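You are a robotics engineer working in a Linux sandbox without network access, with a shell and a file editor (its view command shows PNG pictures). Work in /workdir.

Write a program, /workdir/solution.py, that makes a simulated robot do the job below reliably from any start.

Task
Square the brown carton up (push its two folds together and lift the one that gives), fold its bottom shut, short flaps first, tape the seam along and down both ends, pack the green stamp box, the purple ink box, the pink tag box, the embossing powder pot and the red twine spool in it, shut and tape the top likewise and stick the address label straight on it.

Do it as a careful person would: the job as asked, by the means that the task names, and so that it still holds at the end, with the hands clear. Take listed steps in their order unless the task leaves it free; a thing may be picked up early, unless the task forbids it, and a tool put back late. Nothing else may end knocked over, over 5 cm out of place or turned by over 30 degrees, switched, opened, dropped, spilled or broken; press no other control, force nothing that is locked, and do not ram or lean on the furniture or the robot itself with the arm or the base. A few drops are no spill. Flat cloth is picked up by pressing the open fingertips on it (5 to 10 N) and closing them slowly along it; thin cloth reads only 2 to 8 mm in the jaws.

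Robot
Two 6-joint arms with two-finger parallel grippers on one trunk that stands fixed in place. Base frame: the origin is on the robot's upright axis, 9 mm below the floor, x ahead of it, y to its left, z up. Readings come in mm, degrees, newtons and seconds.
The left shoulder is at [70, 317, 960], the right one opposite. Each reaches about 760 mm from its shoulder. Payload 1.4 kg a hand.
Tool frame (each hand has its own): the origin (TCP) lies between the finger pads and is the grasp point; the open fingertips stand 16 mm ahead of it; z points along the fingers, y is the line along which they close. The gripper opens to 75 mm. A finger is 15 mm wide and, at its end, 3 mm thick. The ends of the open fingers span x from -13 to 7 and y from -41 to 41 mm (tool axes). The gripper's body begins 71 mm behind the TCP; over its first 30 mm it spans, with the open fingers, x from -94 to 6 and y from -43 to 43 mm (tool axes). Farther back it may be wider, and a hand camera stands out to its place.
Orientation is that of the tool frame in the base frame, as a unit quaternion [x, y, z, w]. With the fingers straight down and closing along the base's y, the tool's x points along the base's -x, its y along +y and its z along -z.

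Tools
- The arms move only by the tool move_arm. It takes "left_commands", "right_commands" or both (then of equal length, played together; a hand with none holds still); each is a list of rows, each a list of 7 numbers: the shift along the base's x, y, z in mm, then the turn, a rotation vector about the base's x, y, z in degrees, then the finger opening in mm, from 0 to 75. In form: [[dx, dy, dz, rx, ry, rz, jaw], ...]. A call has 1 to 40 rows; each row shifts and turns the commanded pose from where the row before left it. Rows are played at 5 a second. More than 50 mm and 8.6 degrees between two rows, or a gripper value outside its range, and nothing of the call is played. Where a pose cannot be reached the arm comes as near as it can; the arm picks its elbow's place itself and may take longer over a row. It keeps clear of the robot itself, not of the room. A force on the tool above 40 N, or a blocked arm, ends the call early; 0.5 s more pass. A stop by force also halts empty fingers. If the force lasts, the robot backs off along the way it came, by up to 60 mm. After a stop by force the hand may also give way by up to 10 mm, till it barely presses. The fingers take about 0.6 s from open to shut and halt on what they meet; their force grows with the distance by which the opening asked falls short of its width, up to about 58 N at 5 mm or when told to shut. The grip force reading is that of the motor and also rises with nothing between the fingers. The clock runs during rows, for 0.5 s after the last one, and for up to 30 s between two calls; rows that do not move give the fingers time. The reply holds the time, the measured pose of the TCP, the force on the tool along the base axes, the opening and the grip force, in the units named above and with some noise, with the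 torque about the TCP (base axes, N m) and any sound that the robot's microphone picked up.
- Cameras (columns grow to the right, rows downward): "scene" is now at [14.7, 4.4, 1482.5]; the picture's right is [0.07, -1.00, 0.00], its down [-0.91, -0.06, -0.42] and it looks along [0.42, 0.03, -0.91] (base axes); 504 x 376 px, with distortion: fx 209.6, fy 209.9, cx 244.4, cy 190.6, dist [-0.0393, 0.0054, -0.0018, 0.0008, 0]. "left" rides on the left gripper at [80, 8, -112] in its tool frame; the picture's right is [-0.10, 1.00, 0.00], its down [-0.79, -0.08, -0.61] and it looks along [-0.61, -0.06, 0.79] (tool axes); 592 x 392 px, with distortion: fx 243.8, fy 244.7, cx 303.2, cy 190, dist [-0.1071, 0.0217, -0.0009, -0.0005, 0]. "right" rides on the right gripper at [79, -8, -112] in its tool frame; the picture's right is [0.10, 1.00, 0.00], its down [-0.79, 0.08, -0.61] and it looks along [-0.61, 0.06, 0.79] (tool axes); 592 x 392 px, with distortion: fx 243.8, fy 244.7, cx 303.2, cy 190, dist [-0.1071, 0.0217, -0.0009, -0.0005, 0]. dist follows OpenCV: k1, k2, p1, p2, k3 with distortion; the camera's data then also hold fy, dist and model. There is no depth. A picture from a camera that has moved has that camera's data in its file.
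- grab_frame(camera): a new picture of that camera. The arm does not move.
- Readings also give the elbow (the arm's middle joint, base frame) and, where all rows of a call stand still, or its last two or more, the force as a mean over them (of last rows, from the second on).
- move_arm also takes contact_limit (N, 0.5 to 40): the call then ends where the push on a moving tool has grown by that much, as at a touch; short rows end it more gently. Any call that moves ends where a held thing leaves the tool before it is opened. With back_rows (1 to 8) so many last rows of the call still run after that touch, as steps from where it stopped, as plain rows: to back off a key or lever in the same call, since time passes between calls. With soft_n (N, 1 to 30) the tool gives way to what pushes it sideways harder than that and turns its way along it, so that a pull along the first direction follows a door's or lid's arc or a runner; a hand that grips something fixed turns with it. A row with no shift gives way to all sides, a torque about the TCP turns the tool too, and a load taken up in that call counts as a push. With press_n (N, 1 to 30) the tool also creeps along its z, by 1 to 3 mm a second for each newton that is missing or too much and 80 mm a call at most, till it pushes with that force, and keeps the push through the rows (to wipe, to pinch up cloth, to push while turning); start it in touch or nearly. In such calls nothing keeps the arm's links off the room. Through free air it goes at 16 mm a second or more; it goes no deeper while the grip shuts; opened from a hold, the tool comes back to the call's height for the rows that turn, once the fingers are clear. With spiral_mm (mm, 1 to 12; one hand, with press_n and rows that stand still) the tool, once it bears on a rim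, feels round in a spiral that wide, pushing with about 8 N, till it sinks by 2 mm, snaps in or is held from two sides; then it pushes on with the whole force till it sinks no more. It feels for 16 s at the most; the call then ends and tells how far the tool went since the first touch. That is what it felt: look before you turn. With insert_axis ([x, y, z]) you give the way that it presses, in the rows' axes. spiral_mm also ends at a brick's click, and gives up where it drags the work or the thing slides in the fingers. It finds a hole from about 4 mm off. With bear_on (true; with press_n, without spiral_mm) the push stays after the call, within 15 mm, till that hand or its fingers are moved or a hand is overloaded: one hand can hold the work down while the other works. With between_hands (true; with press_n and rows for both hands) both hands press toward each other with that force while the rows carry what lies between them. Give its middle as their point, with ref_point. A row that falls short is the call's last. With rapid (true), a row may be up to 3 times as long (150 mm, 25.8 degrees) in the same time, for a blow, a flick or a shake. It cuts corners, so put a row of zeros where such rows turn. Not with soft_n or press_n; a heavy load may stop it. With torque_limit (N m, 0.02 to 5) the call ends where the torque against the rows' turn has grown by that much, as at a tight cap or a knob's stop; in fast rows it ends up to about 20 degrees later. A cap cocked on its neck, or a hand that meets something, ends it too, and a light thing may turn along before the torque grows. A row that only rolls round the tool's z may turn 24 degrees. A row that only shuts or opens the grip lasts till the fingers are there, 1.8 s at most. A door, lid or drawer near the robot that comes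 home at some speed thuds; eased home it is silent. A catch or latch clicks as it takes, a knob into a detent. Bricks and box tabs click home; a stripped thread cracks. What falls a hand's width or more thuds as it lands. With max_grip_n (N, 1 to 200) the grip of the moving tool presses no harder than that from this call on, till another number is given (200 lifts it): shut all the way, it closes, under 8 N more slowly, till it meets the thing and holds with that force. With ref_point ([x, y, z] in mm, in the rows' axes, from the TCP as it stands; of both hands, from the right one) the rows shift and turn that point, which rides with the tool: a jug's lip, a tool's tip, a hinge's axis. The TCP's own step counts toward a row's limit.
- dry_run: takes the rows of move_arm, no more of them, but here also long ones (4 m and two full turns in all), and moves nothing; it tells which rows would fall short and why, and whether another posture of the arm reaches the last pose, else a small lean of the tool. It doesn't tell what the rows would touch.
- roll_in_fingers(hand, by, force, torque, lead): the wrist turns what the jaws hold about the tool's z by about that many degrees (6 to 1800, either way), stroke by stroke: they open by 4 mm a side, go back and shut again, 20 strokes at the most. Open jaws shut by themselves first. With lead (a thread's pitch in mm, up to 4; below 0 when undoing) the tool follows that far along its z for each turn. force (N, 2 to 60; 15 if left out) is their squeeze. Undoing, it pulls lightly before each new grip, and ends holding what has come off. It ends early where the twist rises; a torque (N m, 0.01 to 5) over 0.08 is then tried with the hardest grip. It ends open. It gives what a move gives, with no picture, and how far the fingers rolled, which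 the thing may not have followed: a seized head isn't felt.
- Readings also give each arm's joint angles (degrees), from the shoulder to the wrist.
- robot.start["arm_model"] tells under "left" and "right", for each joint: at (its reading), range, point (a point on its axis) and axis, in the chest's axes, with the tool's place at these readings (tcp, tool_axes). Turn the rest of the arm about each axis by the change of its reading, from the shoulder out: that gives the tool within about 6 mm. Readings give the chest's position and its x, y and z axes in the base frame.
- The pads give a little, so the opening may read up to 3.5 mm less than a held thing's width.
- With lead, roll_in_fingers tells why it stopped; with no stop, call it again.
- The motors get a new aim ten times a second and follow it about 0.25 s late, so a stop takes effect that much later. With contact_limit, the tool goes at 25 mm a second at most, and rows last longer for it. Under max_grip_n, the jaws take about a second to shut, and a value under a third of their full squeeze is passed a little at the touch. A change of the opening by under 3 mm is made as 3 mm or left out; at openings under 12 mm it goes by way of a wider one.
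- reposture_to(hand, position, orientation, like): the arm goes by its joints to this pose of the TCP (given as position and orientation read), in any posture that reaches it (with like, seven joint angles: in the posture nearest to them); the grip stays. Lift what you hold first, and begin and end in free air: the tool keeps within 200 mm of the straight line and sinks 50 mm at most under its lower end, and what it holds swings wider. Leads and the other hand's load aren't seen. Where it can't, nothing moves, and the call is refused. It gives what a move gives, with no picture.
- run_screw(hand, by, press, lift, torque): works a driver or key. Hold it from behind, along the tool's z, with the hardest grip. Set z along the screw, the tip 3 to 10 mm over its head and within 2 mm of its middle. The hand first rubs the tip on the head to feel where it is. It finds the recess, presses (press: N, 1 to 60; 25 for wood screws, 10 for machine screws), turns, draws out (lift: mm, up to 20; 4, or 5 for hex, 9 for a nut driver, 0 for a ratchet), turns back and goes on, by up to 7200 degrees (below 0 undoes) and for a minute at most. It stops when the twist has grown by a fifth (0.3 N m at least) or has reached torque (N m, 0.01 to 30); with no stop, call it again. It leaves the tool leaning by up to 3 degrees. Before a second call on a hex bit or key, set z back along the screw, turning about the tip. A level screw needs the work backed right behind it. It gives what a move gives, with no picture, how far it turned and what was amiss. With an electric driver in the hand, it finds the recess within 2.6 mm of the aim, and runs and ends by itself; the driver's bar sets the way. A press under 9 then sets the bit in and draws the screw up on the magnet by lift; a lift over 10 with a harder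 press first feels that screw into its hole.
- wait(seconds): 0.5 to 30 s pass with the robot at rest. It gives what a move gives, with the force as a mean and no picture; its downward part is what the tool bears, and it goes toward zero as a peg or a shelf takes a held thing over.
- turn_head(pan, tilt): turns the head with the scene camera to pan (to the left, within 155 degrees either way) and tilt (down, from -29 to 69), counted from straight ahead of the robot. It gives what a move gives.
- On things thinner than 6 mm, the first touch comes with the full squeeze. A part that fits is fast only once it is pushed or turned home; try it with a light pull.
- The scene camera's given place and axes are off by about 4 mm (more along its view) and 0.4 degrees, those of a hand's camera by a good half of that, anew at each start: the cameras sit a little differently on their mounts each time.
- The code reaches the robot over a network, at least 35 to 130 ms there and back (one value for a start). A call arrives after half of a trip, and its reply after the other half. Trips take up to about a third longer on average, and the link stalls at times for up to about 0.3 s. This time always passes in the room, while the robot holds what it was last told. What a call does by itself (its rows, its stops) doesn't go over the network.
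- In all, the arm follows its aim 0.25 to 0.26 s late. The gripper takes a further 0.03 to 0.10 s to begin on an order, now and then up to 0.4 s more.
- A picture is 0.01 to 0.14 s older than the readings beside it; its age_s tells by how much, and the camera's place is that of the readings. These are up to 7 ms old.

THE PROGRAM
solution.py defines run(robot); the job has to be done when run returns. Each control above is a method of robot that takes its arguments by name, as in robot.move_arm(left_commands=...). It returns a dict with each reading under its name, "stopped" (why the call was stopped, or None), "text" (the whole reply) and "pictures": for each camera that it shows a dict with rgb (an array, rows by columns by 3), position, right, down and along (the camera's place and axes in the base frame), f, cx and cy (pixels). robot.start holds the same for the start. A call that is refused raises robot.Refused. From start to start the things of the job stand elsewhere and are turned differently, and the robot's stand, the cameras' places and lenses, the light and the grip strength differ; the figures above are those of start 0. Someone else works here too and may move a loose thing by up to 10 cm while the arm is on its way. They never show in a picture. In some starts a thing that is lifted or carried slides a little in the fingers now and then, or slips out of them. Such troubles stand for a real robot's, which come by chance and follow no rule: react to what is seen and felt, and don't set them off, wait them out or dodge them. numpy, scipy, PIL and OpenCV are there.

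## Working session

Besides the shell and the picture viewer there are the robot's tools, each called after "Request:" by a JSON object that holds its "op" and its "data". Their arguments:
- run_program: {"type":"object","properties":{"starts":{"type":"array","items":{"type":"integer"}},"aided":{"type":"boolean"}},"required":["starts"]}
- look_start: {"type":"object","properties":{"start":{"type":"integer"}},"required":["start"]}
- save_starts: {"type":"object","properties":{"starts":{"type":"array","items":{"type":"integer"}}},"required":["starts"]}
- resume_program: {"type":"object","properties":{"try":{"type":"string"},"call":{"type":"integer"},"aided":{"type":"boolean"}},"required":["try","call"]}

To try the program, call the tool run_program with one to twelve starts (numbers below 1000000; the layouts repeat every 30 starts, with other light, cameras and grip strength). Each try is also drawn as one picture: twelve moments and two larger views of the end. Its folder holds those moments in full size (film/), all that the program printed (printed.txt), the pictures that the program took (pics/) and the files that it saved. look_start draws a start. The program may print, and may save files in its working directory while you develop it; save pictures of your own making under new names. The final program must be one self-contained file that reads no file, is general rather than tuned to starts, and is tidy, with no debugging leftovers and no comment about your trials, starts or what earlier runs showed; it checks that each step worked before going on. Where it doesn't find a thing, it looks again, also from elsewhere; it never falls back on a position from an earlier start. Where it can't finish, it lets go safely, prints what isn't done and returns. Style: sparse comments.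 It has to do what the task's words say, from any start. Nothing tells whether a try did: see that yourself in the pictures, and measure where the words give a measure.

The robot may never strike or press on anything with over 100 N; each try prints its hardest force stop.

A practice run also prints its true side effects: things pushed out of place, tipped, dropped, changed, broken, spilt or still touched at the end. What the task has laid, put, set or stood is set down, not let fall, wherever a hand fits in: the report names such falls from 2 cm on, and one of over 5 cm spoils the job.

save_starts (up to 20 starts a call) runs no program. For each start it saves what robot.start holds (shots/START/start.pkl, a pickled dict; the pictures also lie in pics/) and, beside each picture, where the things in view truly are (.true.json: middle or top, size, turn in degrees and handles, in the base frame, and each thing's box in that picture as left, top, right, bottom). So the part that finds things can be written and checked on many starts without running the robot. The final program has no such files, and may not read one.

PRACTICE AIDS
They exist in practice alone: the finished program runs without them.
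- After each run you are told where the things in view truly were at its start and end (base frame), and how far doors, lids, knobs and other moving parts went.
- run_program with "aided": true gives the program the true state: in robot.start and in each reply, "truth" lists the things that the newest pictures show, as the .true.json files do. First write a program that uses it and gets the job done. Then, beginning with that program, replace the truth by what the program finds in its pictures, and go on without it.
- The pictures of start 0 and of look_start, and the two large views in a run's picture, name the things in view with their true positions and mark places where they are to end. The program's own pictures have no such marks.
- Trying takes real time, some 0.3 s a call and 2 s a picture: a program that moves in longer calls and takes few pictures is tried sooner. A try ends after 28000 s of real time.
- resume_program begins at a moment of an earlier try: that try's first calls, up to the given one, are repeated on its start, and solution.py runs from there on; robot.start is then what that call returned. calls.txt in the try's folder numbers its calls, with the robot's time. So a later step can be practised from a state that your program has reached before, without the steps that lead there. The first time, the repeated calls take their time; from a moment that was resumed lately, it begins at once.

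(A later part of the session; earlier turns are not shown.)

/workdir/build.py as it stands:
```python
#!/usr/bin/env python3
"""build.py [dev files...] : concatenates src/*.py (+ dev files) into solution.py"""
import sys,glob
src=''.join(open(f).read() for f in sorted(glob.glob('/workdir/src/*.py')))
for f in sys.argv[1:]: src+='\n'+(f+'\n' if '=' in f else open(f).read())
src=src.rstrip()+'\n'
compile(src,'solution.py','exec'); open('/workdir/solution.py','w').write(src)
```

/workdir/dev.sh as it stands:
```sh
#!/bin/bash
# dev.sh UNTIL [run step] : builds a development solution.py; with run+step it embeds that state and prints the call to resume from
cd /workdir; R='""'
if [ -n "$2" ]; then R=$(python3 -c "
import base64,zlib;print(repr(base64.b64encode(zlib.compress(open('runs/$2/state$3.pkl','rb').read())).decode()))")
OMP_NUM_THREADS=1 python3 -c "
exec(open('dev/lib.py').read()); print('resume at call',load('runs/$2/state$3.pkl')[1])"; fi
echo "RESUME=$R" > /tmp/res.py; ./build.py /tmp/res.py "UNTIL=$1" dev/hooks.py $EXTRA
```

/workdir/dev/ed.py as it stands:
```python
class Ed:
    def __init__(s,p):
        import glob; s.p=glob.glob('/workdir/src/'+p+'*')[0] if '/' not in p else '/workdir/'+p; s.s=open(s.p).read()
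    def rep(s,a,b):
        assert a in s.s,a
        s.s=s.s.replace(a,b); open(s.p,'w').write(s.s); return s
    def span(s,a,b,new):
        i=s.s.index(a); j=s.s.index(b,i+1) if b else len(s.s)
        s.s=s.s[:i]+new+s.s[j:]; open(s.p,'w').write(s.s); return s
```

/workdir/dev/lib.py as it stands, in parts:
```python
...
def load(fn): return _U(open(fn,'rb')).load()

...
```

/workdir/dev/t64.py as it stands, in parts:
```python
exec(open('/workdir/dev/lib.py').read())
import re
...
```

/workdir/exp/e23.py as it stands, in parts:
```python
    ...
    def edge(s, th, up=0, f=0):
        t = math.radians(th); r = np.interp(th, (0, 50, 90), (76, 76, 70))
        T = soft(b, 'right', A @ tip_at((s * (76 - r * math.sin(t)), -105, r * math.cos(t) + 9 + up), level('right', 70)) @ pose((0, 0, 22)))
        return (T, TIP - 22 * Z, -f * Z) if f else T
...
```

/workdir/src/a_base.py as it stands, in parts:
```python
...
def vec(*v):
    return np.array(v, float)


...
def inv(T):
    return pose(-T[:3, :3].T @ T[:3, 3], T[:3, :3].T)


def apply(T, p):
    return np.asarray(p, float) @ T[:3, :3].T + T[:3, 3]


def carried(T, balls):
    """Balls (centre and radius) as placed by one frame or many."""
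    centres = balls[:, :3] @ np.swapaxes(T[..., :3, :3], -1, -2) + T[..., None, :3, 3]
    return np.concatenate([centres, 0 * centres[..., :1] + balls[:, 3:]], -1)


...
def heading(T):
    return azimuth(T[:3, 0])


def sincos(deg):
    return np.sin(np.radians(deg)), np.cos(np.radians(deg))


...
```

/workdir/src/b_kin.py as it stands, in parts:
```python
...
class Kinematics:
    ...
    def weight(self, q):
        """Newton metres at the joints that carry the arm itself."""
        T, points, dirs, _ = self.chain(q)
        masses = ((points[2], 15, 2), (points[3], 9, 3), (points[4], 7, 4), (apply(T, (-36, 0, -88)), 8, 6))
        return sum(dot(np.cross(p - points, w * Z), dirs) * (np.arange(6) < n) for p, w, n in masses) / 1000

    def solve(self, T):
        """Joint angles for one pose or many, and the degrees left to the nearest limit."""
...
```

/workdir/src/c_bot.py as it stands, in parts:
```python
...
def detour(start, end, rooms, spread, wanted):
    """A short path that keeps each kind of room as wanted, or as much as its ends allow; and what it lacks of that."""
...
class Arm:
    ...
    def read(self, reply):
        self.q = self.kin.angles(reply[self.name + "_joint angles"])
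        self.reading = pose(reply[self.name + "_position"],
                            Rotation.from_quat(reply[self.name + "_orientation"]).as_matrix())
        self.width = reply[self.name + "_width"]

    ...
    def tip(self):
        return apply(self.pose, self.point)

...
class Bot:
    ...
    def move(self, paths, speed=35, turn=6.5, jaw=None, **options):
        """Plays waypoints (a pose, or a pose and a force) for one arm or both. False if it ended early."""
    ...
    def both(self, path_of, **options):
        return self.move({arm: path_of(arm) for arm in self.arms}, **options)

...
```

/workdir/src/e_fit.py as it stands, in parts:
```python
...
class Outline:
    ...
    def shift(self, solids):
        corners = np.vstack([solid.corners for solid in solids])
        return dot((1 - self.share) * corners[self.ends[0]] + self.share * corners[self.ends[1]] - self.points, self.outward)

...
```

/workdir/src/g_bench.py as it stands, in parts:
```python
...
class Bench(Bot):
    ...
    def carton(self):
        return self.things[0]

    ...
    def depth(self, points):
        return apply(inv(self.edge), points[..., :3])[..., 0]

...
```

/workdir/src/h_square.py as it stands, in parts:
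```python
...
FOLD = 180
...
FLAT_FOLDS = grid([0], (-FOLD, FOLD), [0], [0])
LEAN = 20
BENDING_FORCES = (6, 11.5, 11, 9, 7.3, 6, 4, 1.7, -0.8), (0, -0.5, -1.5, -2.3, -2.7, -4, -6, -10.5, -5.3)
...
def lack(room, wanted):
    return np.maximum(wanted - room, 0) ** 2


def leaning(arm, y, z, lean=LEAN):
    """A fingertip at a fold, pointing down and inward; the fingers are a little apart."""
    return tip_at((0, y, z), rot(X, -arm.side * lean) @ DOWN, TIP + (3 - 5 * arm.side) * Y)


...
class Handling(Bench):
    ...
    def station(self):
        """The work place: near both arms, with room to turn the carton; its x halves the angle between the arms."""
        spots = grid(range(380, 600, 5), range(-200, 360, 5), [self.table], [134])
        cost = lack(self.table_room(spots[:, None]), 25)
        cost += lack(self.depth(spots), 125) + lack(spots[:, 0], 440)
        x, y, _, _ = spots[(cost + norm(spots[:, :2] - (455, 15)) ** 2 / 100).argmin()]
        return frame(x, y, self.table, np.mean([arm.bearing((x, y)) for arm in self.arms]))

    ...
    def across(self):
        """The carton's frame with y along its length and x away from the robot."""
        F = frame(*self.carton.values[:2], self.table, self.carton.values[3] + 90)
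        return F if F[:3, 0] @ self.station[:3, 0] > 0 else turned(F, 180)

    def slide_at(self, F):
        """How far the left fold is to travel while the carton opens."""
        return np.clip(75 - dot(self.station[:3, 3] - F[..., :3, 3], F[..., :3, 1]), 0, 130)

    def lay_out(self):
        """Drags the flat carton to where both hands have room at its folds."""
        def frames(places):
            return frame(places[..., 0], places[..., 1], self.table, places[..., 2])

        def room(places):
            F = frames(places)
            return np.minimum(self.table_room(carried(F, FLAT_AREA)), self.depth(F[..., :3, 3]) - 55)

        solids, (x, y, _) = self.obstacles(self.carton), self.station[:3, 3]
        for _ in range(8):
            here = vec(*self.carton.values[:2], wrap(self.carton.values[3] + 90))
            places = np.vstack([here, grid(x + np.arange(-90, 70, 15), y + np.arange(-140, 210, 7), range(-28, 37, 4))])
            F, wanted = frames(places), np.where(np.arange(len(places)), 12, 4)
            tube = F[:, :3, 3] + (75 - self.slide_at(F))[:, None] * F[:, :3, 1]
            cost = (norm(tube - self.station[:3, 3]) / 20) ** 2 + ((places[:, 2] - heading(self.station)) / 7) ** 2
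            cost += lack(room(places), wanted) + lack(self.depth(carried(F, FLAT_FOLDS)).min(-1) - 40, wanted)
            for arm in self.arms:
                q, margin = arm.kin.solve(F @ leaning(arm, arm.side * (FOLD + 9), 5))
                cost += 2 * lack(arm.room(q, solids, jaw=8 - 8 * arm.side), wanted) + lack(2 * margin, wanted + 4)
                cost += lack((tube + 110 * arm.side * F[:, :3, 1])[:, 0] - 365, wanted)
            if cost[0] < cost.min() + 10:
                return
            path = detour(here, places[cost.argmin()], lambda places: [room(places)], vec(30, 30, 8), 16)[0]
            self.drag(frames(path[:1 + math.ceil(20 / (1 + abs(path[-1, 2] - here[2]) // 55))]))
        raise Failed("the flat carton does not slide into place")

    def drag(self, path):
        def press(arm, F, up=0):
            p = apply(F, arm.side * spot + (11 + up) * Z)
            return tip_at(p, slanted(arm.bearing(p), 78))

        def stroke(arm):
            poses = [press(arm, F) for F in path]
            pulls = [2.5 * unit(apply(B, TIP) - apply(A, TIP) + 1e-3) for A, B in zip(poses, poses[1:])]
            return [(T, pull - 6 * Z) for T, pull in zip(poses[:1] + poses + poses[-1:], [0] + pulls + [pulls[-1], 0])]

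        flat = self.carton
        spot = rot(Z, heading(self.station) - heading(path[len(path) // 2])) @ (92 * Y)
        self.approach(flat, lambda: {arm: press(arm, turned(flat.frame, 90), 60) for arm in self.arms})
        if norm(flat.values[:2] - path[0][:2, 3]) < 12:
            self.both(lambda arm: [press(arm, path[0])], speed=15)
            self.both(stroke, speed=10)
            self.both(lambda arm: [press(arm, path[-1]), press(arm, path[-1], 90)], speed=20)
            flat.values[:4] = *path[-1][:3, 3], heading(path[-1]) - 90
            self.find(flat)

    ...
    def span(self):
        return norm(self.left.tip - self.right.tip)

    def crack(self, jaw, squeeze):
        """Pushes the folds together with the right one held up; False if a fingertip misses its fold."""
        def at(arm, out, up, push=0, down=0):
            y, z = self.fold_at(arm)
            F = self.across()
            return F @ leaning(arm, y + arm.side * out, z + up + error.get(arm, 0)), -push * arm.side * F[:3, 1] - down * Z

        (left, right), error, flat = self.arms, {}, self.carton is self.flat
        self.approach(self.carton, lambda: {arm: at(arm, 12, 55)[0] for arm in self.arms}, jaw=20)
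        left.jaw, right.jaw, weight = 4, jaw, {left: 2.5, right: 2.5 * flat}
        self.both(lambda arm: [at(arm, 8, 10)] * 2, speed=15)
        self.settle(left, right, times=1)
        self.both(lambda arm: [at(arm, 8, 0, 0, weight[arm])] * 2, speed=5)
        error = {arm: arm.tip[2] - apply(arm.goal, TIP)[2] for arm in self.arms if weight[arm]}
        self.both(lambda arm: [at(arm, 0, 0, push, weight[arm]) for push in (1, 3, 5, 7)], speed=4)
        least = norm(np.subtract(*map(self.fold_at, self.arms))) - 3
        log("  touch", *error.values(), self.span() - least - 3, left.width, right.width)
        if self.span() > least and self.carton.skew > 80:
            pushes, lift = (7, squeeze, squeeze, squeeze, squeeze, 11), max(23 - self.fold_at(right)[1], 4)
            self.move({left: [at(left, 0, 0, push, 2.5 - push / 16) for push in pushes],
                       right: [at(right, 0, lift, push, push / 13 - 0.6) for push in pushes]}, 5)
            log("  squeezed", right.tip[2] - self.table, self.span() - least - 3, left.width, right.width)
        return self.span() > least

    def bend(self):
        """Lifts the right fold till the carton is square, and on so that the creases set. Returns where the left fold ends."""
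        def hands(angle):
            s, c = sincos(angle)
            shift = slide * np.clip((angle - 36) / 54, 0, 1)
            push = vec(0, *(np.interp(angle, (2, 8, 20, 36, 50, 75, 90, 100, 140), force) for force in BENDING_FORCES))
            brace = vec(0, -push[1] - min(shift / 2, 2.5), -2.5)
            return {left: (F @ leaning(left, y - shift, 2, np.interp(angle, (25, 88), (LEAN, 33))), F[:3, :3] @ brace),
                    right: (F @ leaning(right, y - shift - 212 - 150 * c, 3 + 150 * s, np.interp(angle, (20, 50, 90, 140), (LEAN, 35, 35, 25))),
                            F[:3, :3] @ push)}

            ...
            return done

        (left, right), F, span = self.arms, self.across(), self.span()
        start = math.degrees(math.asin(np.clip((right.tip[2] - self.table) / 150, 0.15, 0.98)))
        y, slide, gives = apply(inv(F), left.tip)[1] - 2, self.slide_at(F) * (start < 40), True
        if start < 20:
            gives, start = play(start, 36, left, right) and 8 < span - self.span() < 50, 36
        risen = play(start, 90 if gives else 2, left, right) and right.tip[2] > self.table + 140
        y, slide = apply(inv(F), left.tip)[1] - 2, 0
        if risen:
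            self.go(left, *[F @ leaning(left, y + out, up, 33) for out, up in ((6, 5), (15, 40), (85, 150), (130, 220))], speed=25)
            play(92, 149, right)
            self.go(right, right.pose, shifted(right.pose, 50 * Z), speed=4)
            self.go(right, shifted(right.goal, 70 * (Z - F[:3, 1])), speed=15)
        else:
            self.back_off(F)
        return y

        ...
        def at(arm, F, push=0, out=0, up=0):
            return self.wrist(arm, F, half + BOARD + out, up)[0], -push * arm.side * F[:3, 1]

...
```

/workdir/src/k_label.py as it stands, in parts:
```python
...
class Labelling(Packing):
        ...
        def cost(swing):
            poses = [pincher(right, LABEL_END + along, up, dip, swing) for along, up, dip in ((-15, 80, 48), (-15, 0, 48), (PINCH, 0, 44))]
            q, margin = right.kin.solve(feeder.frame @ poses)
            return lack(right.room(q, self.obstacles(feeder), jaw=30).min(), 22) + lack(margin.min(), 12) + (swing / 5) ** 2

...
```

```bash
cd /workdir && grep "row\|bend\|touch" runs/074_start54/log.txt | cut -c1-170 | tail -16; cat > dev/t65.py <<'E'
exec(open('/workdir/dev/lib.py').read())
log=print
job=load('runs/073_start54/state1.pkl')[0]
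print(job.station[:3,3],heading(job.station),job.edge[:3,3],heading(job.edge))
src=open('src/h_square.py').read()
import textwrap
s=textwrap.dedent(src[src.index('    def lay_out'):src.index('    def drag')]).replace("        if cost[0] <","""        i=cost.argmin(); print(cost[0],cost[i],places[i],self.slide_at(F[[0,i]]),room(places[[0,i]]),self.depth(carried(F[[0,i]], FLAT_FOLDS)),[arm.room(arm.kin.solve(F[[0,i]] @ leaning(arm, arm.side * (FOLD + 9), 5))[0], solids, jaw=8 - 8 * arm.side) for arm in self.arms]); return
        if cost[0] <""")
exec(s); lay_out(job); job.carton.values=vec(425,81,740,-70); lay_out(job)
print(job.tray.values)
E
OMP_NUM_THREADS=1 python3 dev/t65.py; sed -n 1,60p src/b_kin.py
```

```text
117 t151   bend 2 [2.1 181.8 2.8] [-0.8 -186 5.2] 1.00
137 t195   touch 0.83 6.60 3.40 15.50
139 t200    row 0 [-3.7 10.3 3.2] [0.6 -11.3 -2.8] [-5.2 30.7 0 125 17.1 68.9 17.5] [0.8 184.3 3.1]
140 t201    row 3 [-3.7 11.4 2.8] [2.9 -9.8 -1.2] [-5.2 30.7 0 125.1 16.8 68.9 17.6] [1.5 184.3 2.6]
141 t202    row 6 [-0.4 7.1 3.2] [5.1 -7.8 -1.9] [-5.8 30.6 0 125.6 16.1 67.9 17.4] [1.6 184.5 2.5]
142 t204    row 9 [-2.4 8.4 4.7] [2.2 -7.4 2 ] [-6.3 30.8 0 125.9 15.7 67 17 ] [1.4 185 2.5]
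142 t204   bend 36 [1.4 185 2.5] [-0.5 -154.5 86.5] 20.17
143 t205    row 0 [-6 13.5 6.5] [-7.6 -8.7 1.4] [-4.4 31 0 125.6 14.3 66.4 18.8] [3.5 171.5 3.1]
144 t206    row 3 [-3 10.2 4.5] [-11.6 -5.9 1.9] [-1.9 31.5 0 125 12.2 66 22 ] [6.7 153.4 3.5]
145 t207    row 6 [-7.3 10 7.2] [-5.3 -4.8 2.6] [0.8 32.6 0 124.6 9.2 64 24.7] [7 129.9 3.7]
146 t208    row 9 [-0.9 7.5 0.7] [1.6 -4.4 4.7] [3.1 34 0 123.5 6.7 62.1 27.9] [8.4 107.4 3.8]
147 t209    row 12 [-4.4 6.8 3.3] [3.9 -2.7 5 ] [6.3 35.4 0 122.3 4 60.7 31.5] [6.3 81.1 4.1]
148 t210    row 15 [-2.9 4.1 2.2] [-3.7 -2.1 2.7] [8.6 36.4 0 121.3 2.1 60.4 34.4] [6 63.1 4.2]
149 t211    row 18 [-6.5 10.5 6.8] [-0.8 -1.8 4.3] [9.4 36.9 0 120.7 1.6 60.4 36 ] [6.1 56.3 3.8]
149 t211   bend 90 [6.1 56.3 3.8] [-1.1 -150.5 151.8] 115.43
151 t220   bend 149 [-1 186.5 217.7] [-0.6 -52.1 107.7] 107.11
[475.   30.  737.9] 3.1200156376624015 [354.    0.  737.9] 11.500000000000002
1426.126111415116 274.1541834152171 [415.  72.  20.] [119.6 130. ] [0.3 2.7] [[182.6 204.5]
 [100.7  47.5]] [array([41.8,  7.8]), array([-7.9,  4.2])]
101.72929323998781 101.72929323998781 [425.  81.  20.] [130. 130.] [-1.7 -1.7] [[112.3  59.1]
 [112.3  59.1]] [array([-1.4, -1.4]), array([2.8, 2.8])]
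[441.  402.7 739.9 -54.6]
# ---------------------------------------------------------------- arm geometry

HAND_BALLS = np.array([[-44, 0, -166, 33], [-44, 0, -128, 33], [10, 4, -122, 9], [32, 6, -122, 9], [54, 8, -122, 9],
                       [84, 0, -120, 22]] + [[x, y, -86, 25] for x in (-12, -42, -72) for y in (-20, 20)], float)
FINGER_BALLS = np.array([[0, -1, 11, 5], [-4, -3, -2, 10], [-2, 0, -24, 13], [-24, 0, -26, 13],
                         [-6, 11, -55, 18], [-38, 11, -55, 18], [-72, 11, -62, 18]], float)
ARM_RADII = np.array([36] * 5 + [44, 44] + [30] * 6 + [38, 32, 32], float)


class Kinematics:
    """A base yaw, three parallel pitch joints, then a wrist yaw and a roll whose axes meet."""

    USED = [0, 1, 3, 4, 5, 6]

    def __init__(self, start, hand):
        model = start["arm_model"][hand]
        T = pose(start["chest position"], np.array(start["chest axes"]).T)
        p, d = [], []
        for i, level in zip(self.USED, (0, 0, 90, 0, 90, 0)):
            point = np.array(model["point"][i])
            p.append(apply(T, point))
            d.append(T[:3, :3] @ model["axis"][i])
            R = rot(model["axis"][i], level - model["at"][i])
            T = T @ pose(point - R @ point, R)
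        self.signs = np.sign([d[0][2], 1, 1, 1, d[4][2], d[5][0]])
        self.low, self.high = np.sort([self.angles(end) for end in np.array(model["range"]).T], 0)
        self.high[2] -= 6
        self.base, self.stand = vec(p[0][0], p[0][1], p[1][2]), np.eye(3)
        self.shoulder, self.upper, self.fore = p[1][0] - p[0][0], p[2][2] - p[1][2], p[3] - p[2]
        self.wrist = p[4][0] - p[3][0]
        self.centre = axes(X, -Z).T @ (p[3] + self.wrist * X - apply(T, model["tcp"]))

    def angles(self, readings):
        return self.signs * (np.array(readings)[self.USED] - (0, 0, 0, 0, 90, 0))

    def chain(self, q):
        """Tool pose, a point on each joint's axis, the axes, and the forearm's root; for one posture or many."""
        q = np.asarray(q, float)[..., None]
        s, c = sincos(q[..., 0, :])
        ahead, left, up = self.stand.T
        out, side = c * ahead + s * left, c * left - s * ahead

        def pitched(deg):
            s, c = sincos(deg)
            return s * out + c * up, s * up - c * out

        shoulder = self.base + self.shoulder * out
        elbow = shoulder + self.upper * pitched(q[..., 1, :])[0]
        along, top = pitched(q[..., 1:3, :].sum(-2))
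        root = elbow + self.fore[2] * top
        knuckle = root + self.fore[0] * along
        along, top = pitched(q[..., 1:4, :].sum(-2))
        wrist = knuckle + self.wrist * along
        s, c = sincos(q[..., 4, :])
        z, across = c * along + s * side, c * side - s * along
        s, c = sincos(q[..., 5, :])
        T = np.zeros(z.shape[:-1] + (4, 4))
        T[..., :3, :3] = np.stack([s * across - c * top, c * across + s * top, z], -1)
        T[..., :3, 3] = wrist - T[..., :3, :3] @ self.centre
        T[..., 3, 3] = 1
```

```bash
cd /workdir && grep -h " touch " runs/06*/log.txt runs/07*/log.txt | awk 'NF==8{printf "%.1f/%.1f/%d ", $4,$5,$6}'; python3 - <<'E'
exec(open('/workdir/dev/ed.py').read())
e=Ed('h_')
e.rep('''        for _ in range(8):
            here = vec''','''        for tolerance in range(10, 130, 15):
            here = vec''')
e.rep('''            F, wanted = frames(places), np.where(np.arange(len(places)), 12, 4)
''','''            F, wanted = frames(places), vec([4], [12])
''')
e.rep('''            cost += lack(room(places), wanted) +''','''            cost = cost + lack(room(places), wanted) +''')
e.rep('''            if cost[0] < cost.min() + 10:
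                return
            path = detour(here, places[cost.argmin()], lambda''','''            best = cost[1].argmin()
            if cost[0, 0] < cost[0, best] + tolerance:
                return
            path = detour(here, places[best], lambda''')
e.rep('''        self.both(lambda arm: [at(arm, 0, 0, push, weight[arm]) for push in (1, 3, 5, 7)], speed=4)
''','''        if max(error.values()) > 7:
            return False
        self.both(lambda arm: [at(arm, 0, 0, push, weight[arm]) for push in (1, 3, 5, 7)], speed=4)
''')
e.span('''        def hands(angle):''','''        y, slide = apply(inv(F), left.tip)[1] - 2, 0
''','''        def shift(angle):
            return slide * np.clip((angle - 36) / 54, 0, 1)

        def hands(angle):
            (s, c), fold = sincos(angle), y - shift(angle)
            push = vec(0, *(np.interp(angle, (2, 8, 20, 36, 50, 75, 90, 100, 140), force) for force in BENDING_FORCES))
            brace = vec(0, -push[1] - min(shift(angle) / 2, 2.5), -2.5)
            return {left: (F @ leaning(left, fold, 2, np.interp(angle, (25, 88), (LEAN, 33))), F[:3, :3] @ brace),
                    right: (F @ leaning(right, fold - 212 - 150 * c, 3 + 150 * s, np.interp(angle, (20, 50, 90, 140), (LEAN, 35, 35, 25))),
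                            F[:3, :3] @ push)}

        def play(first, last, *arms, pace=3):
            angles = np.linspace(first, last, 2 + round(abs(last - first) / pace))
            done = self.move({arm: [hands(angle)[arm] for angle in angles] for arm in arms})
            log("  bend", last, apply(inv(F), left.tip), apply(inv(F), right.tip), span - self.span())
            return done

        def opening():
            return math.degrees(math.asin(np.clip((right.tip[2] - self.table) / 150, 0.15, 0.98)))

        (left, right), F, span = self.arms, self.across(), self.span()
        start = opening()
        y, slide, gives = apply(inv(F), left.tip)[1] - 2, self.slide_at(F) * (start < 40), True
        if start < 20:
            gives, start = play(start, 36, left, right) and 8 < span - self.span() < 50, 36
        for pace in 3, 1.5, 1:
            done = play(start, 90 if gives else 2, left, right, pace=pace)
            if done or left.tip[2] > self.table + 12:
                break
            start = opening()
            y = apply(inv(F), left.tip)[1] - 2 + shift(start)
        risen = done and right.tip[2] > self.table + 140
''')
E
sed -n '/def opening/,/return y/p' src/h_square.py; ./dev.sh 9
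```

```text
-0.1/0.1/9 0.3/0.1/9 -0.7/0.1/9 0.6/-0.5/8 0.3/-1.0/8 -1.6/-0.1/8 -1.0/-1.7/7 0.0/0.6/9 -0.9/0.2/8 -0.7/-0.5/8 -1.2/1.0/10 -0.1/-0.1/9 0.1/-0.2/8 -0.9/-1.9/6 -0.5/-2.4/8 0.7/-0.0/9 0.2/-0.1/9 -0.4/-0.1/8 0.1/-0.4/8 -1.2/-0.8/9 -0.8/-0.9/8 -1.0/0.0/8 -0.3/-0.2/8 -0.7/-0.8/8 -2.1/-1.4/8 -0.8/-0.0/9 -1.1/-1.0/8 -0.3/-0.4/9 8.7/2.5/-44 0.8/1.5/4 0.9/2.0/6 0.6/0.6/7 -1.6/-2.8/7 8.7/2.5/-46 1.2/1.4/4         def opening():
            return math.degrees(math.asin(np.clip((right.tip[2] - self.table) / 150, 0.15, 0.98)))

        (left, right), F, span = self.arms, self.across(), self.span()
        start = opening()
        y, slide, gives = apply(inv(F), left.tip)[1] - 2, self.slide_at(F) * (start < 40), True
        if start < 20:
            gives, start = play(start, 36, left, right) and 8 < span - self.span() < 50, 36
        for pace in 3, 1.5, 1:
            done = play(start, 90 if gives else 2, left, right, pace=pace)
            if done or left.tip[2] > self.table + 12:
                break
            start = opening()
            y = apply(inv(F), left.tip)[1] - 2 + shift(start)
        risen = done and right.tip[2] > self.table + 140
        y, slide = apply(inv(F), left.tip)[1] - 2, 0
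        if risen:
            self.go(left, *[F @ leaning(left, y + out, up, 33) for out, up in ((6, 5), (15, 40), (85, 150), (130, 220))], speed=25)
            play(92, 149, right)
            self.go(right, right.pose, shifted(right.pose, 50 * Z), speed=4)
            self.go(right, shifted(right.goal, 70 * (Z - F[:3, 1])), speed=15)
        else:
            self.back_off(F)
        return y
```

```bash
cd /workdir && sed -i 's/if max(error.values()) > 7:/if max(error.values()) > 5.5:/' src/h_square.py && cat > dev/t65.py <<'E'
exec(open('/workdir/dev/lib.py').read())
log=print
job=load('runs/073_start54/state1.pkl')[0]
def drag(path): print('drag',path[-1][:3,3]); job.carton.values=vec(*path[-1][:3,3],heading(path[-1])-90)+E.pop(0)
E=[vec(10,9,0,0),vec(-3,4,0,0),vec(2,-3,0,1),vec(0,0,0,0)]
job.drag=drag; job.lay_out()
E
OMP_NUM_THREADS=1 python3 dev/t65.py; ./dev.sh 9
```

```text
drag [415.   72.  737.9]
drag [415.   72.  737.9]
```

Request:
{"op": "run_program", "data": {"starts": [54,47,56,46,84,70,72,75], "aided": true}}

```text
start 54: the program ran to its end; ended at 1064 s after 576 calls; force stops 1, the hardest at 40 N; side effects: none; picture: runs/075_start54/film.png
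truly, at the start (base frame, mm): green stamp box middle [395.0, 324.0, 762.0], turned 125.0 degrees; brown carton inside top [488.0, 153.0, 819.0], turned -82.0 degrees; purple ink box middle [467.0, 375.0, 760.0], turned 125.0 degrees; pink tag box middle [540.0, 428.0, 758.0], turned 125.0 degrees; embossing powder pot middle [382.0, 415.0, 766.0], turned 125.0 degrees; red twine spool middle [459.0, 471.0, 767.0], turned 125.0 degrees; address label middle [668.0, -333.0, 816.0], turned -83.0 degrees; brown carton back bottom flap middle [464.0, -2.0, 752.0], turned to 0.0 degrees (shut 90.0, open 0.0); brown carton right bottom flap middle [472.0, -31.0, 745.0], turned to -0.0 degrees (shut 90.0, open 0.0); brown carton front bottom flap middle [444.0, 147.0, 743.0], turned to 0.0 degrees (shut 90.0, open 0.0); brown carton left bottom flap middle [443.0, 177.0, 749.0], turned to 0.0 degrees (shut 90.0, open 0.0); brown carton back wall middle [552.0, 10.0, 752.0], turned to 178.0 degrees (shut 90.0, open 0.0); brown carton left wall middle [528.0, 189.0, 749.0], turned to 2.0 degrees (shut 90.0, open 0.0); order goods board middle [449.0, 407.0, 746.0], turned 125.0 degrees; brown carton back top flap middle [640.0, 23.0, 752.0], turned to 0.0 degrees (shut 90.0, open 0.0); red tape gun middle [606.0, -149.0, 770.0], turned 4.0 degrees
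truly, at the end (base frame, mm): brown carton middle [535.0, -27.0, 793.0], turned -145.0 degrees; address label middle [508.0, 8.0, 846.0], turned -54.0 degrees
truly, parts that move: brown carton back bottom flap turns from 90 (shut) to 0 (open) degrees: 0 at the start, -1.1 to 90.6 on the way, 89.9 at the end; brown carton right bottom flap turns from 90 (shut) to 0 (open) degrees: -0 at the start, -0 to 100.1 on the way, 89.7 at the end; brown carton front bottom flap turns from 90 (shut) to 0 (open) degrees: 0 at the start, -0.2 to 90.3 on the way, 90 at the end; brown carton left bottom flap turns from 90 (shut) to 0 (open) degrees: 0 at the start, 0 to 99.4 on the way, 89.7 at the end; brown carton back wall turns from 90 (shut) to 0 (open) degrees: 178 at the start, 45 to 178 on the way, 90.3 at the end; brown carton left wall turns from 90 (shut) to 0 (open) degrees: 2 at the start, 2 to 110.9 on the way, 89.7 at the end; brown carton back top flap turns from 90 (shut) to 0 (open) degrees: 0 at the start, -1.4 to 90.8 on the way, 89.9 at the end; brown carton left top flap turns from 90 (shut) to 0 (open) degrees: 0 at the start, -94 to 97.7 on the way, 89.7 at the end
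reached 10 576 1063.0

start 47: the program ran to its end; ended at 1093 s after 562 calls; force stops 0; side effects: tape gun is still touched; picture: runs/075_start47/film.png
truly, at the start (base frame, mm): green stamp box middle [250.0, 568.0, 762.0], turned 8.0 degrees; brown carton inside top [305.0, 191.0, 819.0], turned -102.0 degrees; purple ink box middle [263.0, 481.0, 760.0], turned 8.0 degrees; pink tag box middle [276.0, 392.0, 758.0], turned 8.0 degrees; embossing powder pot middle [337.0, 538.0, 766.0], turned 8.0 degrees; red twine spool middle [351.0, 444.0, 767.0], turned 8.0 degrees; address label middle [467.0, -315.0, 816.0], turned -102.0 degrees; brown carton back bottom flap middle [231.0, 53.0, 752.0], turned to 0.0 degrees (shut 90.0, open 0.0); brown carton back wall middle [318.0, 35.0, 752.0], turned to 178.0 degrees (shut 90.0, open 0.0); brown carton left bottom flap middle [271.0, 228.0, 749.0], turned to 0.0 degrees (shut 90.0, open 0.0); brown carton back top flap middle [405.0, 17.0, 752.0], turned to 0.0 degrees (shut 90.0, open 0.0); brown carton left wall middle [354.0, 211.0, 749.0], turned to 2.0 degrees (shut 90.0, open 0.0); order goods board middle [299.0, 482.0, 746.0], turned 8.0 degrees; brown carton front bottom flap middle [261.0, 200.0, 742.0], turned to 0.0 degrees (shut 90.0, open 0.0); brown carton left top flap middle [438.0, 194.0, 749.0], turned to 0.0 degrees (shut 90.0, open 0.0); red tape gun middle [409.0, -148.0, 770.0], turned 1.0 degrees
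truly, at the end (base frame, mm): brown carton middle [380.0, 134.0, 793.0], turned 37.0 degrees; address label middle [467.0, -315.0, 816.0], turned -102.0 degrees; red tape gun middle [246.0, -58.0, 1064.0], turned 37.0 degrees; brown carton right top flap middle [482.0, 114.0, 840.0], turned to 89.9 degrees (shut 90.0, open 0.0); brown carton right wall middle [512.0, 137.0, 793.0], turned to 89.7 degrees (shut 90.0, open 0.0); brown carton front top flap middle [403.0, 104.0, 844.0], turned to 90.2 degrees (shut 90.0, open 0.0); brown carton back top flap middle [450.0, 42.0, 844.0], turned to 90.1 degrees (shut 90.0, open 0.0); brown carton front bottom flap middle [403.0, 104.0, 742.0], turned to 90.0 degrees (shut 90.0, open 0.0); brown carton left top flap middle [372.0, 32.0, 840.0], turned to 89.9 degrees (shut 90.0, open 0.0); brown carton back wall middle [473.0, 12.0, 793.0], turned to 90.3 degrees (shut 90.0, open 0.0); carton leaflet middle [753.0, 138.0, 873.0], turned -89.0 degrees; brown carton left wall middle [341.0, 9.0, 793.0], turned to 89.7 degrees (shut 90.0, open 0.0); order goods board middle [299.0, 482.0, 746.0], turned 8.0 degrees; yellow t-shirt middle [627.0, 605.0, 763.0], its own corners (two of the hem, then the upper outer ends) [[606.0, 555.0, 742.0], [568.0, 611.0, 742.0], [592.0, 649.0, 742.0], [704.0, 535.0, 742.0]], the middle of its top edge [616.0, 633.0, 771.0], 29% lying open
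truly, parts that move: brown carton back bottom flap turns from 90 (shut) to 0 (open) degrees: 0 at the start, -1.5 to 90.5 on the way, 90 at the end; brown carton back wall turns from 90 (shut) to 0 (open) degrees: 178 at the start, 45 to 178 on the way, 90.3 at the end; brown carton left bottom flap turns from 90 (shut) to 0 (open) degrees: 0 at the start, 0 to 97.7 on the way, 89.7 at the end; brown carton back top flap turns from 90 (shut) to 0 (open) degrees: 0 at the start, -0.9 to 90.7 on the way, 90.1 at the end; brown carton left wall turns from 90 (shut) to 0 (open) degrees: 2 at the start, 2 to 135 on the way, 89.7 at the end; brown carton front bottom flap turns from 90 (shut) to 0 (open) degrees: 0 at the start, -1.3 to 90.3 on the way, 90 at the end; brown carton left top flap turns from 90 (shut) to 0 (open) degrees: 0 at the start, -93.9 to 96 on the way, 89.9 at the end; brown carton front top flap turns from 90 (shut) to 0 (open) degrees: 0 at the start, -0.3 to 90.3 on the way, 90.2 at the end
FAILED 8 562 Failed('the tape does not stick')

start 56: the program ran to its end; ended at 455 s after 238 calls; force stops 0; side effects: none; picture: runs/075_start56/film.png
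truly, at the start (base frame, mm): brown carton middle [426.0, 127.0, 747.0], turned -91.0 degrees; green stamp box middle [287.0, 346.0, 766.0], turned 115.0 degrees; brown carton inside top [382.0, 128.0, 824.0], turned -91.0 degrees; purple ink box middle [367.0, 383.0, 764.0], turned 115.0 degrees; pink tag box middle [449.0, 420.0, 762.0], turned 115.0 degrees; embossing powder pot middle [291.0, 438.0, 770.0], turned 115.0 degrees; red twine spool middle [378.0, 477.0, 771.0], turned 115.0 degrees; address label middle [578.0, -385.0, 821.0], turned -60.0 degrees; brown carton back bottom flap middle [334.0, -21.0, 756.0], turned to 0.0 degrees (shut 90.0, open 0.0); order goods board middle [356.0, 417.0, 750.0], turned 115.0 degrees; brown carton back wall middle [423.0, -23.0, 756.0], turned to 178.0 degrees (shut 90.0, open 0.0); brown carton front bottom flap middle [337.0, 129.0, 747.0], turned to 0.0 degrees (shut 90.0, open 0.0); brown carton left bottom flap middle [342.0, 159.0, 754.0], turned to 0.0 degrees (shut 90.0, open 0.0); brown carton left wall middle [427.0, 157.0, 754.0], turned to 2.0 degrees (shut 90.0, open 0.0); brown carton back top flap middle [512.0, -25.0, 756.0], turned to 0.0 degrees (shut 90.0, open 0.0); brown carton front top flap middle [515.0, 125.0, 747.0], turned to 0.0 degrees (shut 90.0, open 0.0)
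truly, at the end (base frame, mm): brown carton middle [417.0, 100.0, 872.0], turned -145.0 degrees; green stamp box middle [287.0, 346.0, 766.0], turned 115.0 degrees; brown carton inside top [461.0, 37.0, 916.0], turned -145.0 degrees; purple ink box middle [367.0, 383.0, 764.0], turned 115.0 degrees; pink tag box middle [449.0, 420.0, 762.0], turned 115.0 degrees; embossing powder pot middle [291.0, 438.0, 770.0], turned 115.0 degrees; address label middle [578.0, -385.0, 821.0], turned -60.0 degrees; brown carton left wall middle [549.0, 98.0, 872.0], turned to 89.7 degrees (shut 90.0, open 0.0); brown carton left bottom flap middle [517.0, 76.0, 919.0], turned to 89.8 degrees (shut 90.0, open 0.0); red tape gun middle [510.0, -203.0, 774.0], turned 13.0 degrees; brown carton left top flap middle [549.0, 98.0, 787.0], turned to 0.0 degrees (shut 90.0, open 0.0); brown carton front bottom flap middle [439.0, 69.0, 922.0], turned to 90.1 degrees (shut 90.0, open 0.0); brown carton back bottom flap middle [483.0, 5.0, 922.0], turned to 90.2 degrees (shut 90.0, open 0.0); brown carton back wall middle [504.0, -26.0, 872.0], turned to 90.3 degrees (shut 90.0, open 0.0); brown carton right wall middle [373.0, -24.0, 872.0], turned to 89.7 degrees (shut 90.0, open 0.0); brown carton right bottom flap middle [404.0, -2.0, 919.0], turned to 89.9 degrees (shut 90.0, open 0.0)
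truly, parts that move: brown carton back bottom flap turns from 90 (shut) to 0 (open) degrees: 0 at the start, -1.5 to 90.5 on the way, 90.2 at the end; brown carton back wall turns from 90 (shut) to 0 (open) degrees: 178 at the start, 45 to 178 on the way, 90.3 at the end; brown carton front bottom flap turns from 90 (shut) to 0 (open) degrees: 0 at the start, -1.4 to 90.3 on the way, 90.1 at the end; brown carton left bottom flap turns from 90 (shut) to 0 (open) degrees: 0 at the start, 0 to 98.6 on the way, 89.8 at the end; brown carton left wall turns from 90 (shut) to 0 (open) degrees: 2 at the start, 2 to 135 on the way, 89.7 at the end; brown carton back top flap turns from 90 (shut) to 0 (open) degrees: 0 at the start, -1.2 to 1.2 on the way, 0.4 at the end; brown carton front top flap turns from 90 (shut) to 0 (open) degrees: 0 at the start, 0 to 4.2 on the way, 1.1 at the end; brown carton left top flap turns from 90 (shut) to 0 (open) degrees: 0 at the start, 0 to 0 on the way, 0 at the end
FAILED 4 238 Failed('the tape gun has moved in the fingers')

start 46: the program ran to its end; ended at 1155 s after 610 calls; force stops 0; side effects: none; picture: runs/075_start46/film.png
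truly, at the start (base frame, mm): brown carton middle [480.0, -71.0, 736.0], turned -105.0 degrees; green stamp box middle [617.0, 190.0, 755.0], turned -114.0 degrees; brown carton inside top [437.0, -59.0, 813.0], turned -105.0 degrees; purple ink box middle [536.0, 226.0, 753.0], turned -114.0 degrees; pink tag box middle [454.0, 262.0, 751.0], turned -114.0 degrees; embossing powder pot middle [545.0, 132.0, 759.0], turned -114.0 degrees; red twine spool middle [458.0, 170.0, 760.0], turned -114.0 degrees; brown carton back bottom flap middle [357.0, -193.0, 745.0], turned to 0.0 degrees (shut 90.0, open 0.0); brown carton right bottom flap middle [353.0, -223.0, 739.0], turned to -0.0 degrees (shut 90.0, open 0.0); brown carton back wall middle [442.0, -216.0, 745.0], turned to 178.0 degrees (shut 90.0, open 0.0); brown carton front bottom flap middle [394.0, -48.0, 736.0], turned to 0.0 degrees (shut 90.0, open 0.0); brown carton left bottom flap middle [406.0, -20.0, 743.0], turned to 0.0 degrees (shut 90.0, open 0.0); brown carton back top flap middle [528.0, -238.0, 745.0], turned to 0.0 degrees (shut 90.0, open 0.0); brown carton left wall middle [488.0, -42.0, 743.0], turned to 2.0 degrees (shut 90.0, open 0.0); red tape gun middle [388.0, -388.0, 763.0], turned -3.0 degrees; brown carton front top flap middle [566.0, -93.0, 736.0], turned to 0.0 degrees (shut 90.0, open 0.0)
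truly, at the end (base frame, mm): brown carton middle [541.0, -123.0, 787.0], turned -151.0 degrees; address label middle [518.0, -87.0, 839.0], turned -60.0 degrees
truly, parts that move: brown carton back bottom flap turns from 90 (shut) to 0 (open) degrees: 0 at the start, -4.3 to 90.5 on the way, 89.9 at the end; brown carton right bottom flap turns from 90 (shut) to 0 (open) degrees: -0 at the start, -0 to 98.9 on the way, 89.7 at the end; brown carton back wall turns from 90 (shut) to 0 (open) degrees: 178 at the start, 45 to 178 on the way, 90.3 at the end; brown carton front bottom flap turns from 90 (shut) to 0 (open) degrees: 0 at the start, -3.7 to 90.3 on the way, 89.9 at the end; brown carton left bottom flap turns from 90 (shut) to 0 (open) degrees: 0 at the start, 0 to 98.3 on the way, 89.7 at the end; brown carton back top flap turns from 90 (shut) to 0 (open) degrees: 0 at the start, -0.8 to 90.6 on the way, 90.1 at the end; brown carton left wall turns from 90 (shut) to 0 (open) degrees: 2 at the start, 2 to 111.2 on the way, 89.7 at the end; brown carton front top flap turns from 90 (shut) to 0 (open) degrees: 0 at the start, -0.4 to 90.3 on the way, 90.1 at the end
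reached 10 610 1154.8

start 84: the program ran to its end; ended at 1218 s after 627 calls; force stops 1, the hardest at 40 N; side effects: none; picture: runs/075_start84/film.png
truly, at the start (base frame, mm): green stamp box middle [395.0, 324.0, 769.0], turned 125.0 degrees; brown carton inside top [488.0, 153.0, 827.0], turned -82.0 degrees; purple ink box middle [467.0, 375.0, 767.0], turned 125.0 degrees; pink tag box middle [540.0, 428.0, 765.0], turned 125.0 degrees; embossing powder pot middle [382.0, 415.0, 773.0], turned 125.0 degrees; red twine spool middle [459.0, 471.0, 774.0], turned 125.0 degrees; address label middle [668.0, -333.0, 824.0], turned -83.0 degrees; brown carton back bottom flap middle [464.0, -2.0, 759.0], turned to 0.0 degrees (shut 90.0, open 0.0); brown carton right bottom flap middle [472.0, -31.0, 753.0], turned to -0.0 degrees (shut 90.0, open 0.0); brown carton front bottom flap middle [444.0, 147.0, 750.0], turned to 0.0 degrees (shut 90.0, open 0.0); brown carton left bottom flap middle [443.0, 177.0, 757.0], turned to 0.0 degrees (shut 90.0, open 0.0); brown carton back wall middle [552.0, 10.0, 759.0], turned to 178.0 degrees (shut 90.0, open 0.0); brown carton left wall middle [528.0, 189.0, 757.0], turned to 2.0 degrees (shut 90.0, open 0.0); order goods board middle [449.0, 407.0, 753.0], turned 125.0 degrees; brown carton back top flap middle [640.0, 23.0, 759.0], turned to 0.0 degrees (shut 90.0, open 0.0); red tape gun middle [606.0, -149.0, 777.0], turned 4.0 degrees
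truly, at the end (base frame, mm): brown carton middle [521.0, -44.0, 802.0], turned -147.0 degrees; address label middle [496.0, -7.0, 854.0], turned -56.0 degrees; brown carton right top flap middle [422.0, -16.0, 848.0], turned to 89.7 degrees (shut 90.0, open 0.0)
truly, parts that move: brown carton back bottom flap turns from 90 (shut) to 0 (open) degrees: 0 at the start, -0.8 to 90.5 on the way, 89.7 at the end; brown carton right bottom flap turns from 90 (shut) to 0 (open) degrees: -0 at the start, -0 to 98.6 on the way, 89.7 at the end; brown carton front bottom flap turns from 90 (shut) to 0 (open) degrees: 0 at the start, -1.2 to 90.3 on the way, 89.7 at the end; brown carton left bottom flap turns from 90 (shut) to 0 (open) degrees: 0 at the start, 0 to 98.3 on the way, 89.7 at the end; brown carton back wall turns from 90 (shut) to 0 (open) degrees: 178 at the start, 45 to 178 on the way, 89.9 at the end; brown carton left wall turns from 90 (shut) to 0 (open) degrees: 2 at the start, 2 to 110.2 on the way, 90.1 at the end; brown carton back top flap turns from 90 (shut) to 0 (open) degrees: 0 at the start, -0.3 to 90.7 on the way, 90 at the end; brown carton left top flap turns from 90 (shut) to 0 (open) degrees: 0 at the start, -92.9 to 96.3 on the way, 89.7 at the end
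reached 10 627 1216.9

start 70: the program ran to its end; ended at 1179 s after 610 calls; force stops 0; side effects: none; picture: runs/075_start70/film.png
truly, at the start (base frame, mm): brown carton middle [480.0, 193.0, 751.0], turned -84.0 degrees; green stamp box middle [481.0, 388.0, 770.0], turned 139.0 degrees; brown carton inside top [435.0, 189.0, 827.0], turned -84.0 degrees; purple ink box middle [538.0, 455.0, 768.0], turned 139.0 degrees; pink tag box middle [597.0, 523.0, 766.0], turned 139.0 degrees; embossing powder pot middle [446.0, 474.0, 774.0], turned 139.0 degrees; red twine spool middle [508.0, 545.0, 775.0], turned 139.0 degrees; address label middle [510.0, -332.0, 824.0], turned -94.0 degrees; brown carton back bottom flap middle [406.0, 36.0, 760.0], turned to 0.0 degrees (shut 90.0, open 0.0); brown carton front bottom flap middle [391.0, 185.0, 751.0], turned to 0.0 degrees (shut 90.0, open 0.0); brown carton back wall middle [494.0, 44.0, 760.0], turned to 178.0 degrees (shut 90.0, open 0.0); brown carton left bottom flap middle [392.0, 215.0, 757.0], turned to 0.0 degrees (shut 90.0, open 0.0); red tape gun middle [470.0, -142.0, 778.0], turned -10.0 degrees; brown carton left wall middle [477.0, 223.0, 757.0], turned to 2.0 degrees (shut 90.0, open 0.0); order goods board middle [514.0, 481.0, 754.0], turned 139.0 degrees; brown carton back top flap middle [583.0, 53.0, 760.0], turned to 0.0 degrees (shut 90.0, open 0.0)
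truly, at the end (base frame, mm): brown carton middle [491.0, -2.0, 802.0], turned -146.0 degrees; address label middle [466.0, 34.0, 854.0], turned -55.0 degrees; brown carton back top flap middle [426.0, 94.0, 852.0], turned to 90.0 degrees (shut 90.0, open 0.0)
truly, parts that move: brown carton back bottom flap turns from 90 (shut) to 0 (open) degrees: 0 at the start, -1.5 to 90.5 on the way, 89.9 at the end; brown carton front bottom flap turns from 90 (shut) to 0 (open) degrees: 0 at the start, -1.2 to 90.3 on the way, 90 at the end; brown carton back wall turns from 90 (shut) to 0 (open) degrees: 178 at the start, 45 to 178 on the way, 90.3 at the end; brown carton left bottom flap turns from 90 (shut) to 0 (open) degrees: 0 at the start, 0 to 98.5 on the way, 89.7 at the end; brown carton left wall turns from 90 (shut) to 0 (open) degrees: 2 at the start, 2 to 108.1 on the way, 89.7 at the end; brown carton back top flap turns from 90 (shut) to 0 (open) degrees: 0 at the start, -1.4 to 90.8 on the way, 90 at the end; brown carton left top flap turns from 90 (shut) to 0 (open) degrees: 0 at the start, -98.7 to 98.1 on the way, 89.8 at the end; brown carton front top flap turns from 90 (shut) to 0 (open) degrees: 0 at the start, -0.3 to 90.3 on the way, 90.1 at the end
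reached 10 610 1177.7

start 72: the program ran to its end; ended at 1144 s after 578 calls; force stops 0; side effects: none; picture: runs/075_start72/film.png
truly, at the start (base frame, mm): brown carton middle [476.0, 208.0, 743.0], turned -80.0 degrees; green stamp box middle [326.0, 531.0, 762.0], turned 49.0 degrees; brown carton inside top [432.0, 201.0, 820.0], turned -80.0 degrees; purple ink box middle [393.0, 473.0, 760.0], turned 49.0 degrees; pink tag box middle [460.0, 414.0, 758.0], turned 49.0 degrees; embossing powder pot middle [412.0, 565.0, 766.0], turned 49.0 degrees; red twine spool middle [483.0, 503.0, 767.0], turned 49.0 degrees; address label middle [621.0, -284.0, 817.0], turned -74.0 degrees; brown carton back bottom flap middle [414.0, 45.0, 752.0], turned to 0.0 degrees (shut 90.0, open 0.0); brown carton front bottom flap middle [388.0, 193.0, 743.0], turned to 0.0 degrees (shut 90.0, open 0.0); brown carton back wall middle [502.0, 61.0, 752.0], turned to 178.0 degrees (shut 90.0, open 0.0); brown carton left bottom flap middle [387.0, 223.0, 750.0], turned to 0.0 degrees (shut 90.0, open 0.0); order goods board middle [419.0, 498.0, 746.0], turned 49.0 degrees; brown carton left wall middle [471.0, 238.0, 750.0], turned to 2.0 degrees (shut 90.0, open 0.0); red tape gun middle [561.0, -108.0, 770.0], turned 16.0 degrees; brown carton back top flap middle [589.0, 76.0, 752.0], turned to 0.0 degrees (shut 90.0, open 0.0)
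truly, at the end (base frame, mm): brown carton middle [498.0, 5.0, 794.0], turned -145.0 degrees; address label middle [477.0, 44.0, 847.0], turned -54.0 degrees
truly, parts that move: brown carton back bottom flap turns from 90 (shut) to 0 (open) degrees: 0 at the start, -1.5 to 90.5 on the way, 89.9 at the end; brown carton front bottom flap turns from 90 (shut) to 0 (open) degrees: 0 at the start, -1 to 90.3 on the way, 89.9 at the end; brown carton back wall turns from 90 (shut) to 0 (open) degrees: 178 at the start, 45 to 178 on the way, 90.2 at the end; brown carton left bottom flap turns from 90 (shut) to 0 (open) degrees: 0 at the start, 0 to 98.9 on the way, 89.7 at the end; brown carton left wall turns from 90 (shut) to 0 (open) degrees: 2 at the start, 2 to 107.8 on the way, 89.8 at the end; brown carton back top flap turns from 90 (shut) to 0 (open) degrees: 0 at the start, 0 to 90.8 on the way, 90 at the end; brown carton left top flap turns from 90 (shut) to 0 (open) degrees: 0 at the start, -98.1 to 98.4 on the way, 89.8 at the end; brown carton right bottom flap turns from 90 (shut) to 0 (open) degrees: -0 at the start, -0 to 99.2 on the way, 89.7 at the end
reached 10 578 1143.6

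start 75: the program ran to its end; ended at 1082 s after 572 calls; force stops 0; side effects: none; picture: runs/075_start75/film.png
truly, at the start (base frame, mm): brown carton middle [489.0, 58.0, 736.0], turned -95.0 degrees; green stamp box middle [514.0, 416.0, 755.0], turned -1.0 degrees; brown carton inside top [444.0, 62.0, 812.0], turned -95.0 degrees; purple ink box middle [512.0, 328.0, 753.0], turned -1.0 degrees; pink tag box middle [511.0, 238.0, 751.0], turned -1.0 degrees; embossing powder pot middle [595.0, 373.0, 759.0], turned -1.0 degrees; red twine spool middle [594.0, 278.0, 760.0], turned -1.0 degrees; address label middle [493.0, -458.0, 809.0], turned -85.0 degrees; brown carton back bottom flap middle [386.0, -83.0, 745.0], turned to 0.0 degrees (shut 90.0, open 0.0); brown carton front bottom flap middle [400.0, 66.0, 736.0], turned to 0.0 degrees (shut 90.0, open 0.0); brown carton left bottom flap middle [407.0, 96.0, 742.0], turned to 0.0 degrees (shut 90.0, open 0.0); brown carton back wall middle [474.0, -92.0, 745.0], turned to 178.0 degrees (shut 90.0, open 0.0); brown carton left wall middle [492.0, 88.0, 742.0], turned to 2.0 degrees (shut 90.0, open 0.0); brown carton back top flap middle [563.0, -100.0, 745.0], turned to 0.0 degrees (shut 90.0, open 0.0); brown carton front top flap middle [577.0, 49.0, 736.0], turned to 0.0 degrees (shut 90.0, open 0.0); red tape gun middle [500.0, -259.0, 763.0], turned -10.0 degrees
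truly, at the end (base frame, mm): brown carton middle [508.0, -65.0, 786.0], turned -149.0 degrees; address label middle [480.0, -29.0, 839.0], turned -58.0 degrees
truly, parts that move: brown carton back bottom flap turns from 90 (shut) to 0 (open) degrees: 0 at the start, -1.5 to 90.5 on the way, 89.9 at the end; brown carton front bottom flap turns from 90 (shut) to 0 (open) degrees: 0 at the start, -1.5 to 90.3 on the way, 89.9 at the end; brown carton left bottom flap turns from 90 (shut) to 0 (open) degrees: 0 at the start, 0 to 97.4 on the way, 89.7 at the end; brown carton back wall turns from 90 (shut) to 0 (open) degrees: 178 at the start, 45 to 178 on the way, 90.3 at the end; brown carton left wall turns from 90 (shut) to 0 (open) degrees: 2 at the start, 2 to 108.9 on the way, 89.7 at the end; brown carton back top flap turns from 90 (shut) to 0 (open) degrees: 0 at the start, -1.2 to 90.8 on the way, 90.1 at the end; brown carton front top flap turns from 90 (shut) to 0 (open) degrees: 0 at the start, 0 to 90.3 on the way, 90.1 at the end; brown carton left top flap turns from 90 (shut) to 0 (open) degrees: 0 at the start, -93.7 to 96.9 on the way, 89.8 at the end
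reached 10 572 1080.9
```

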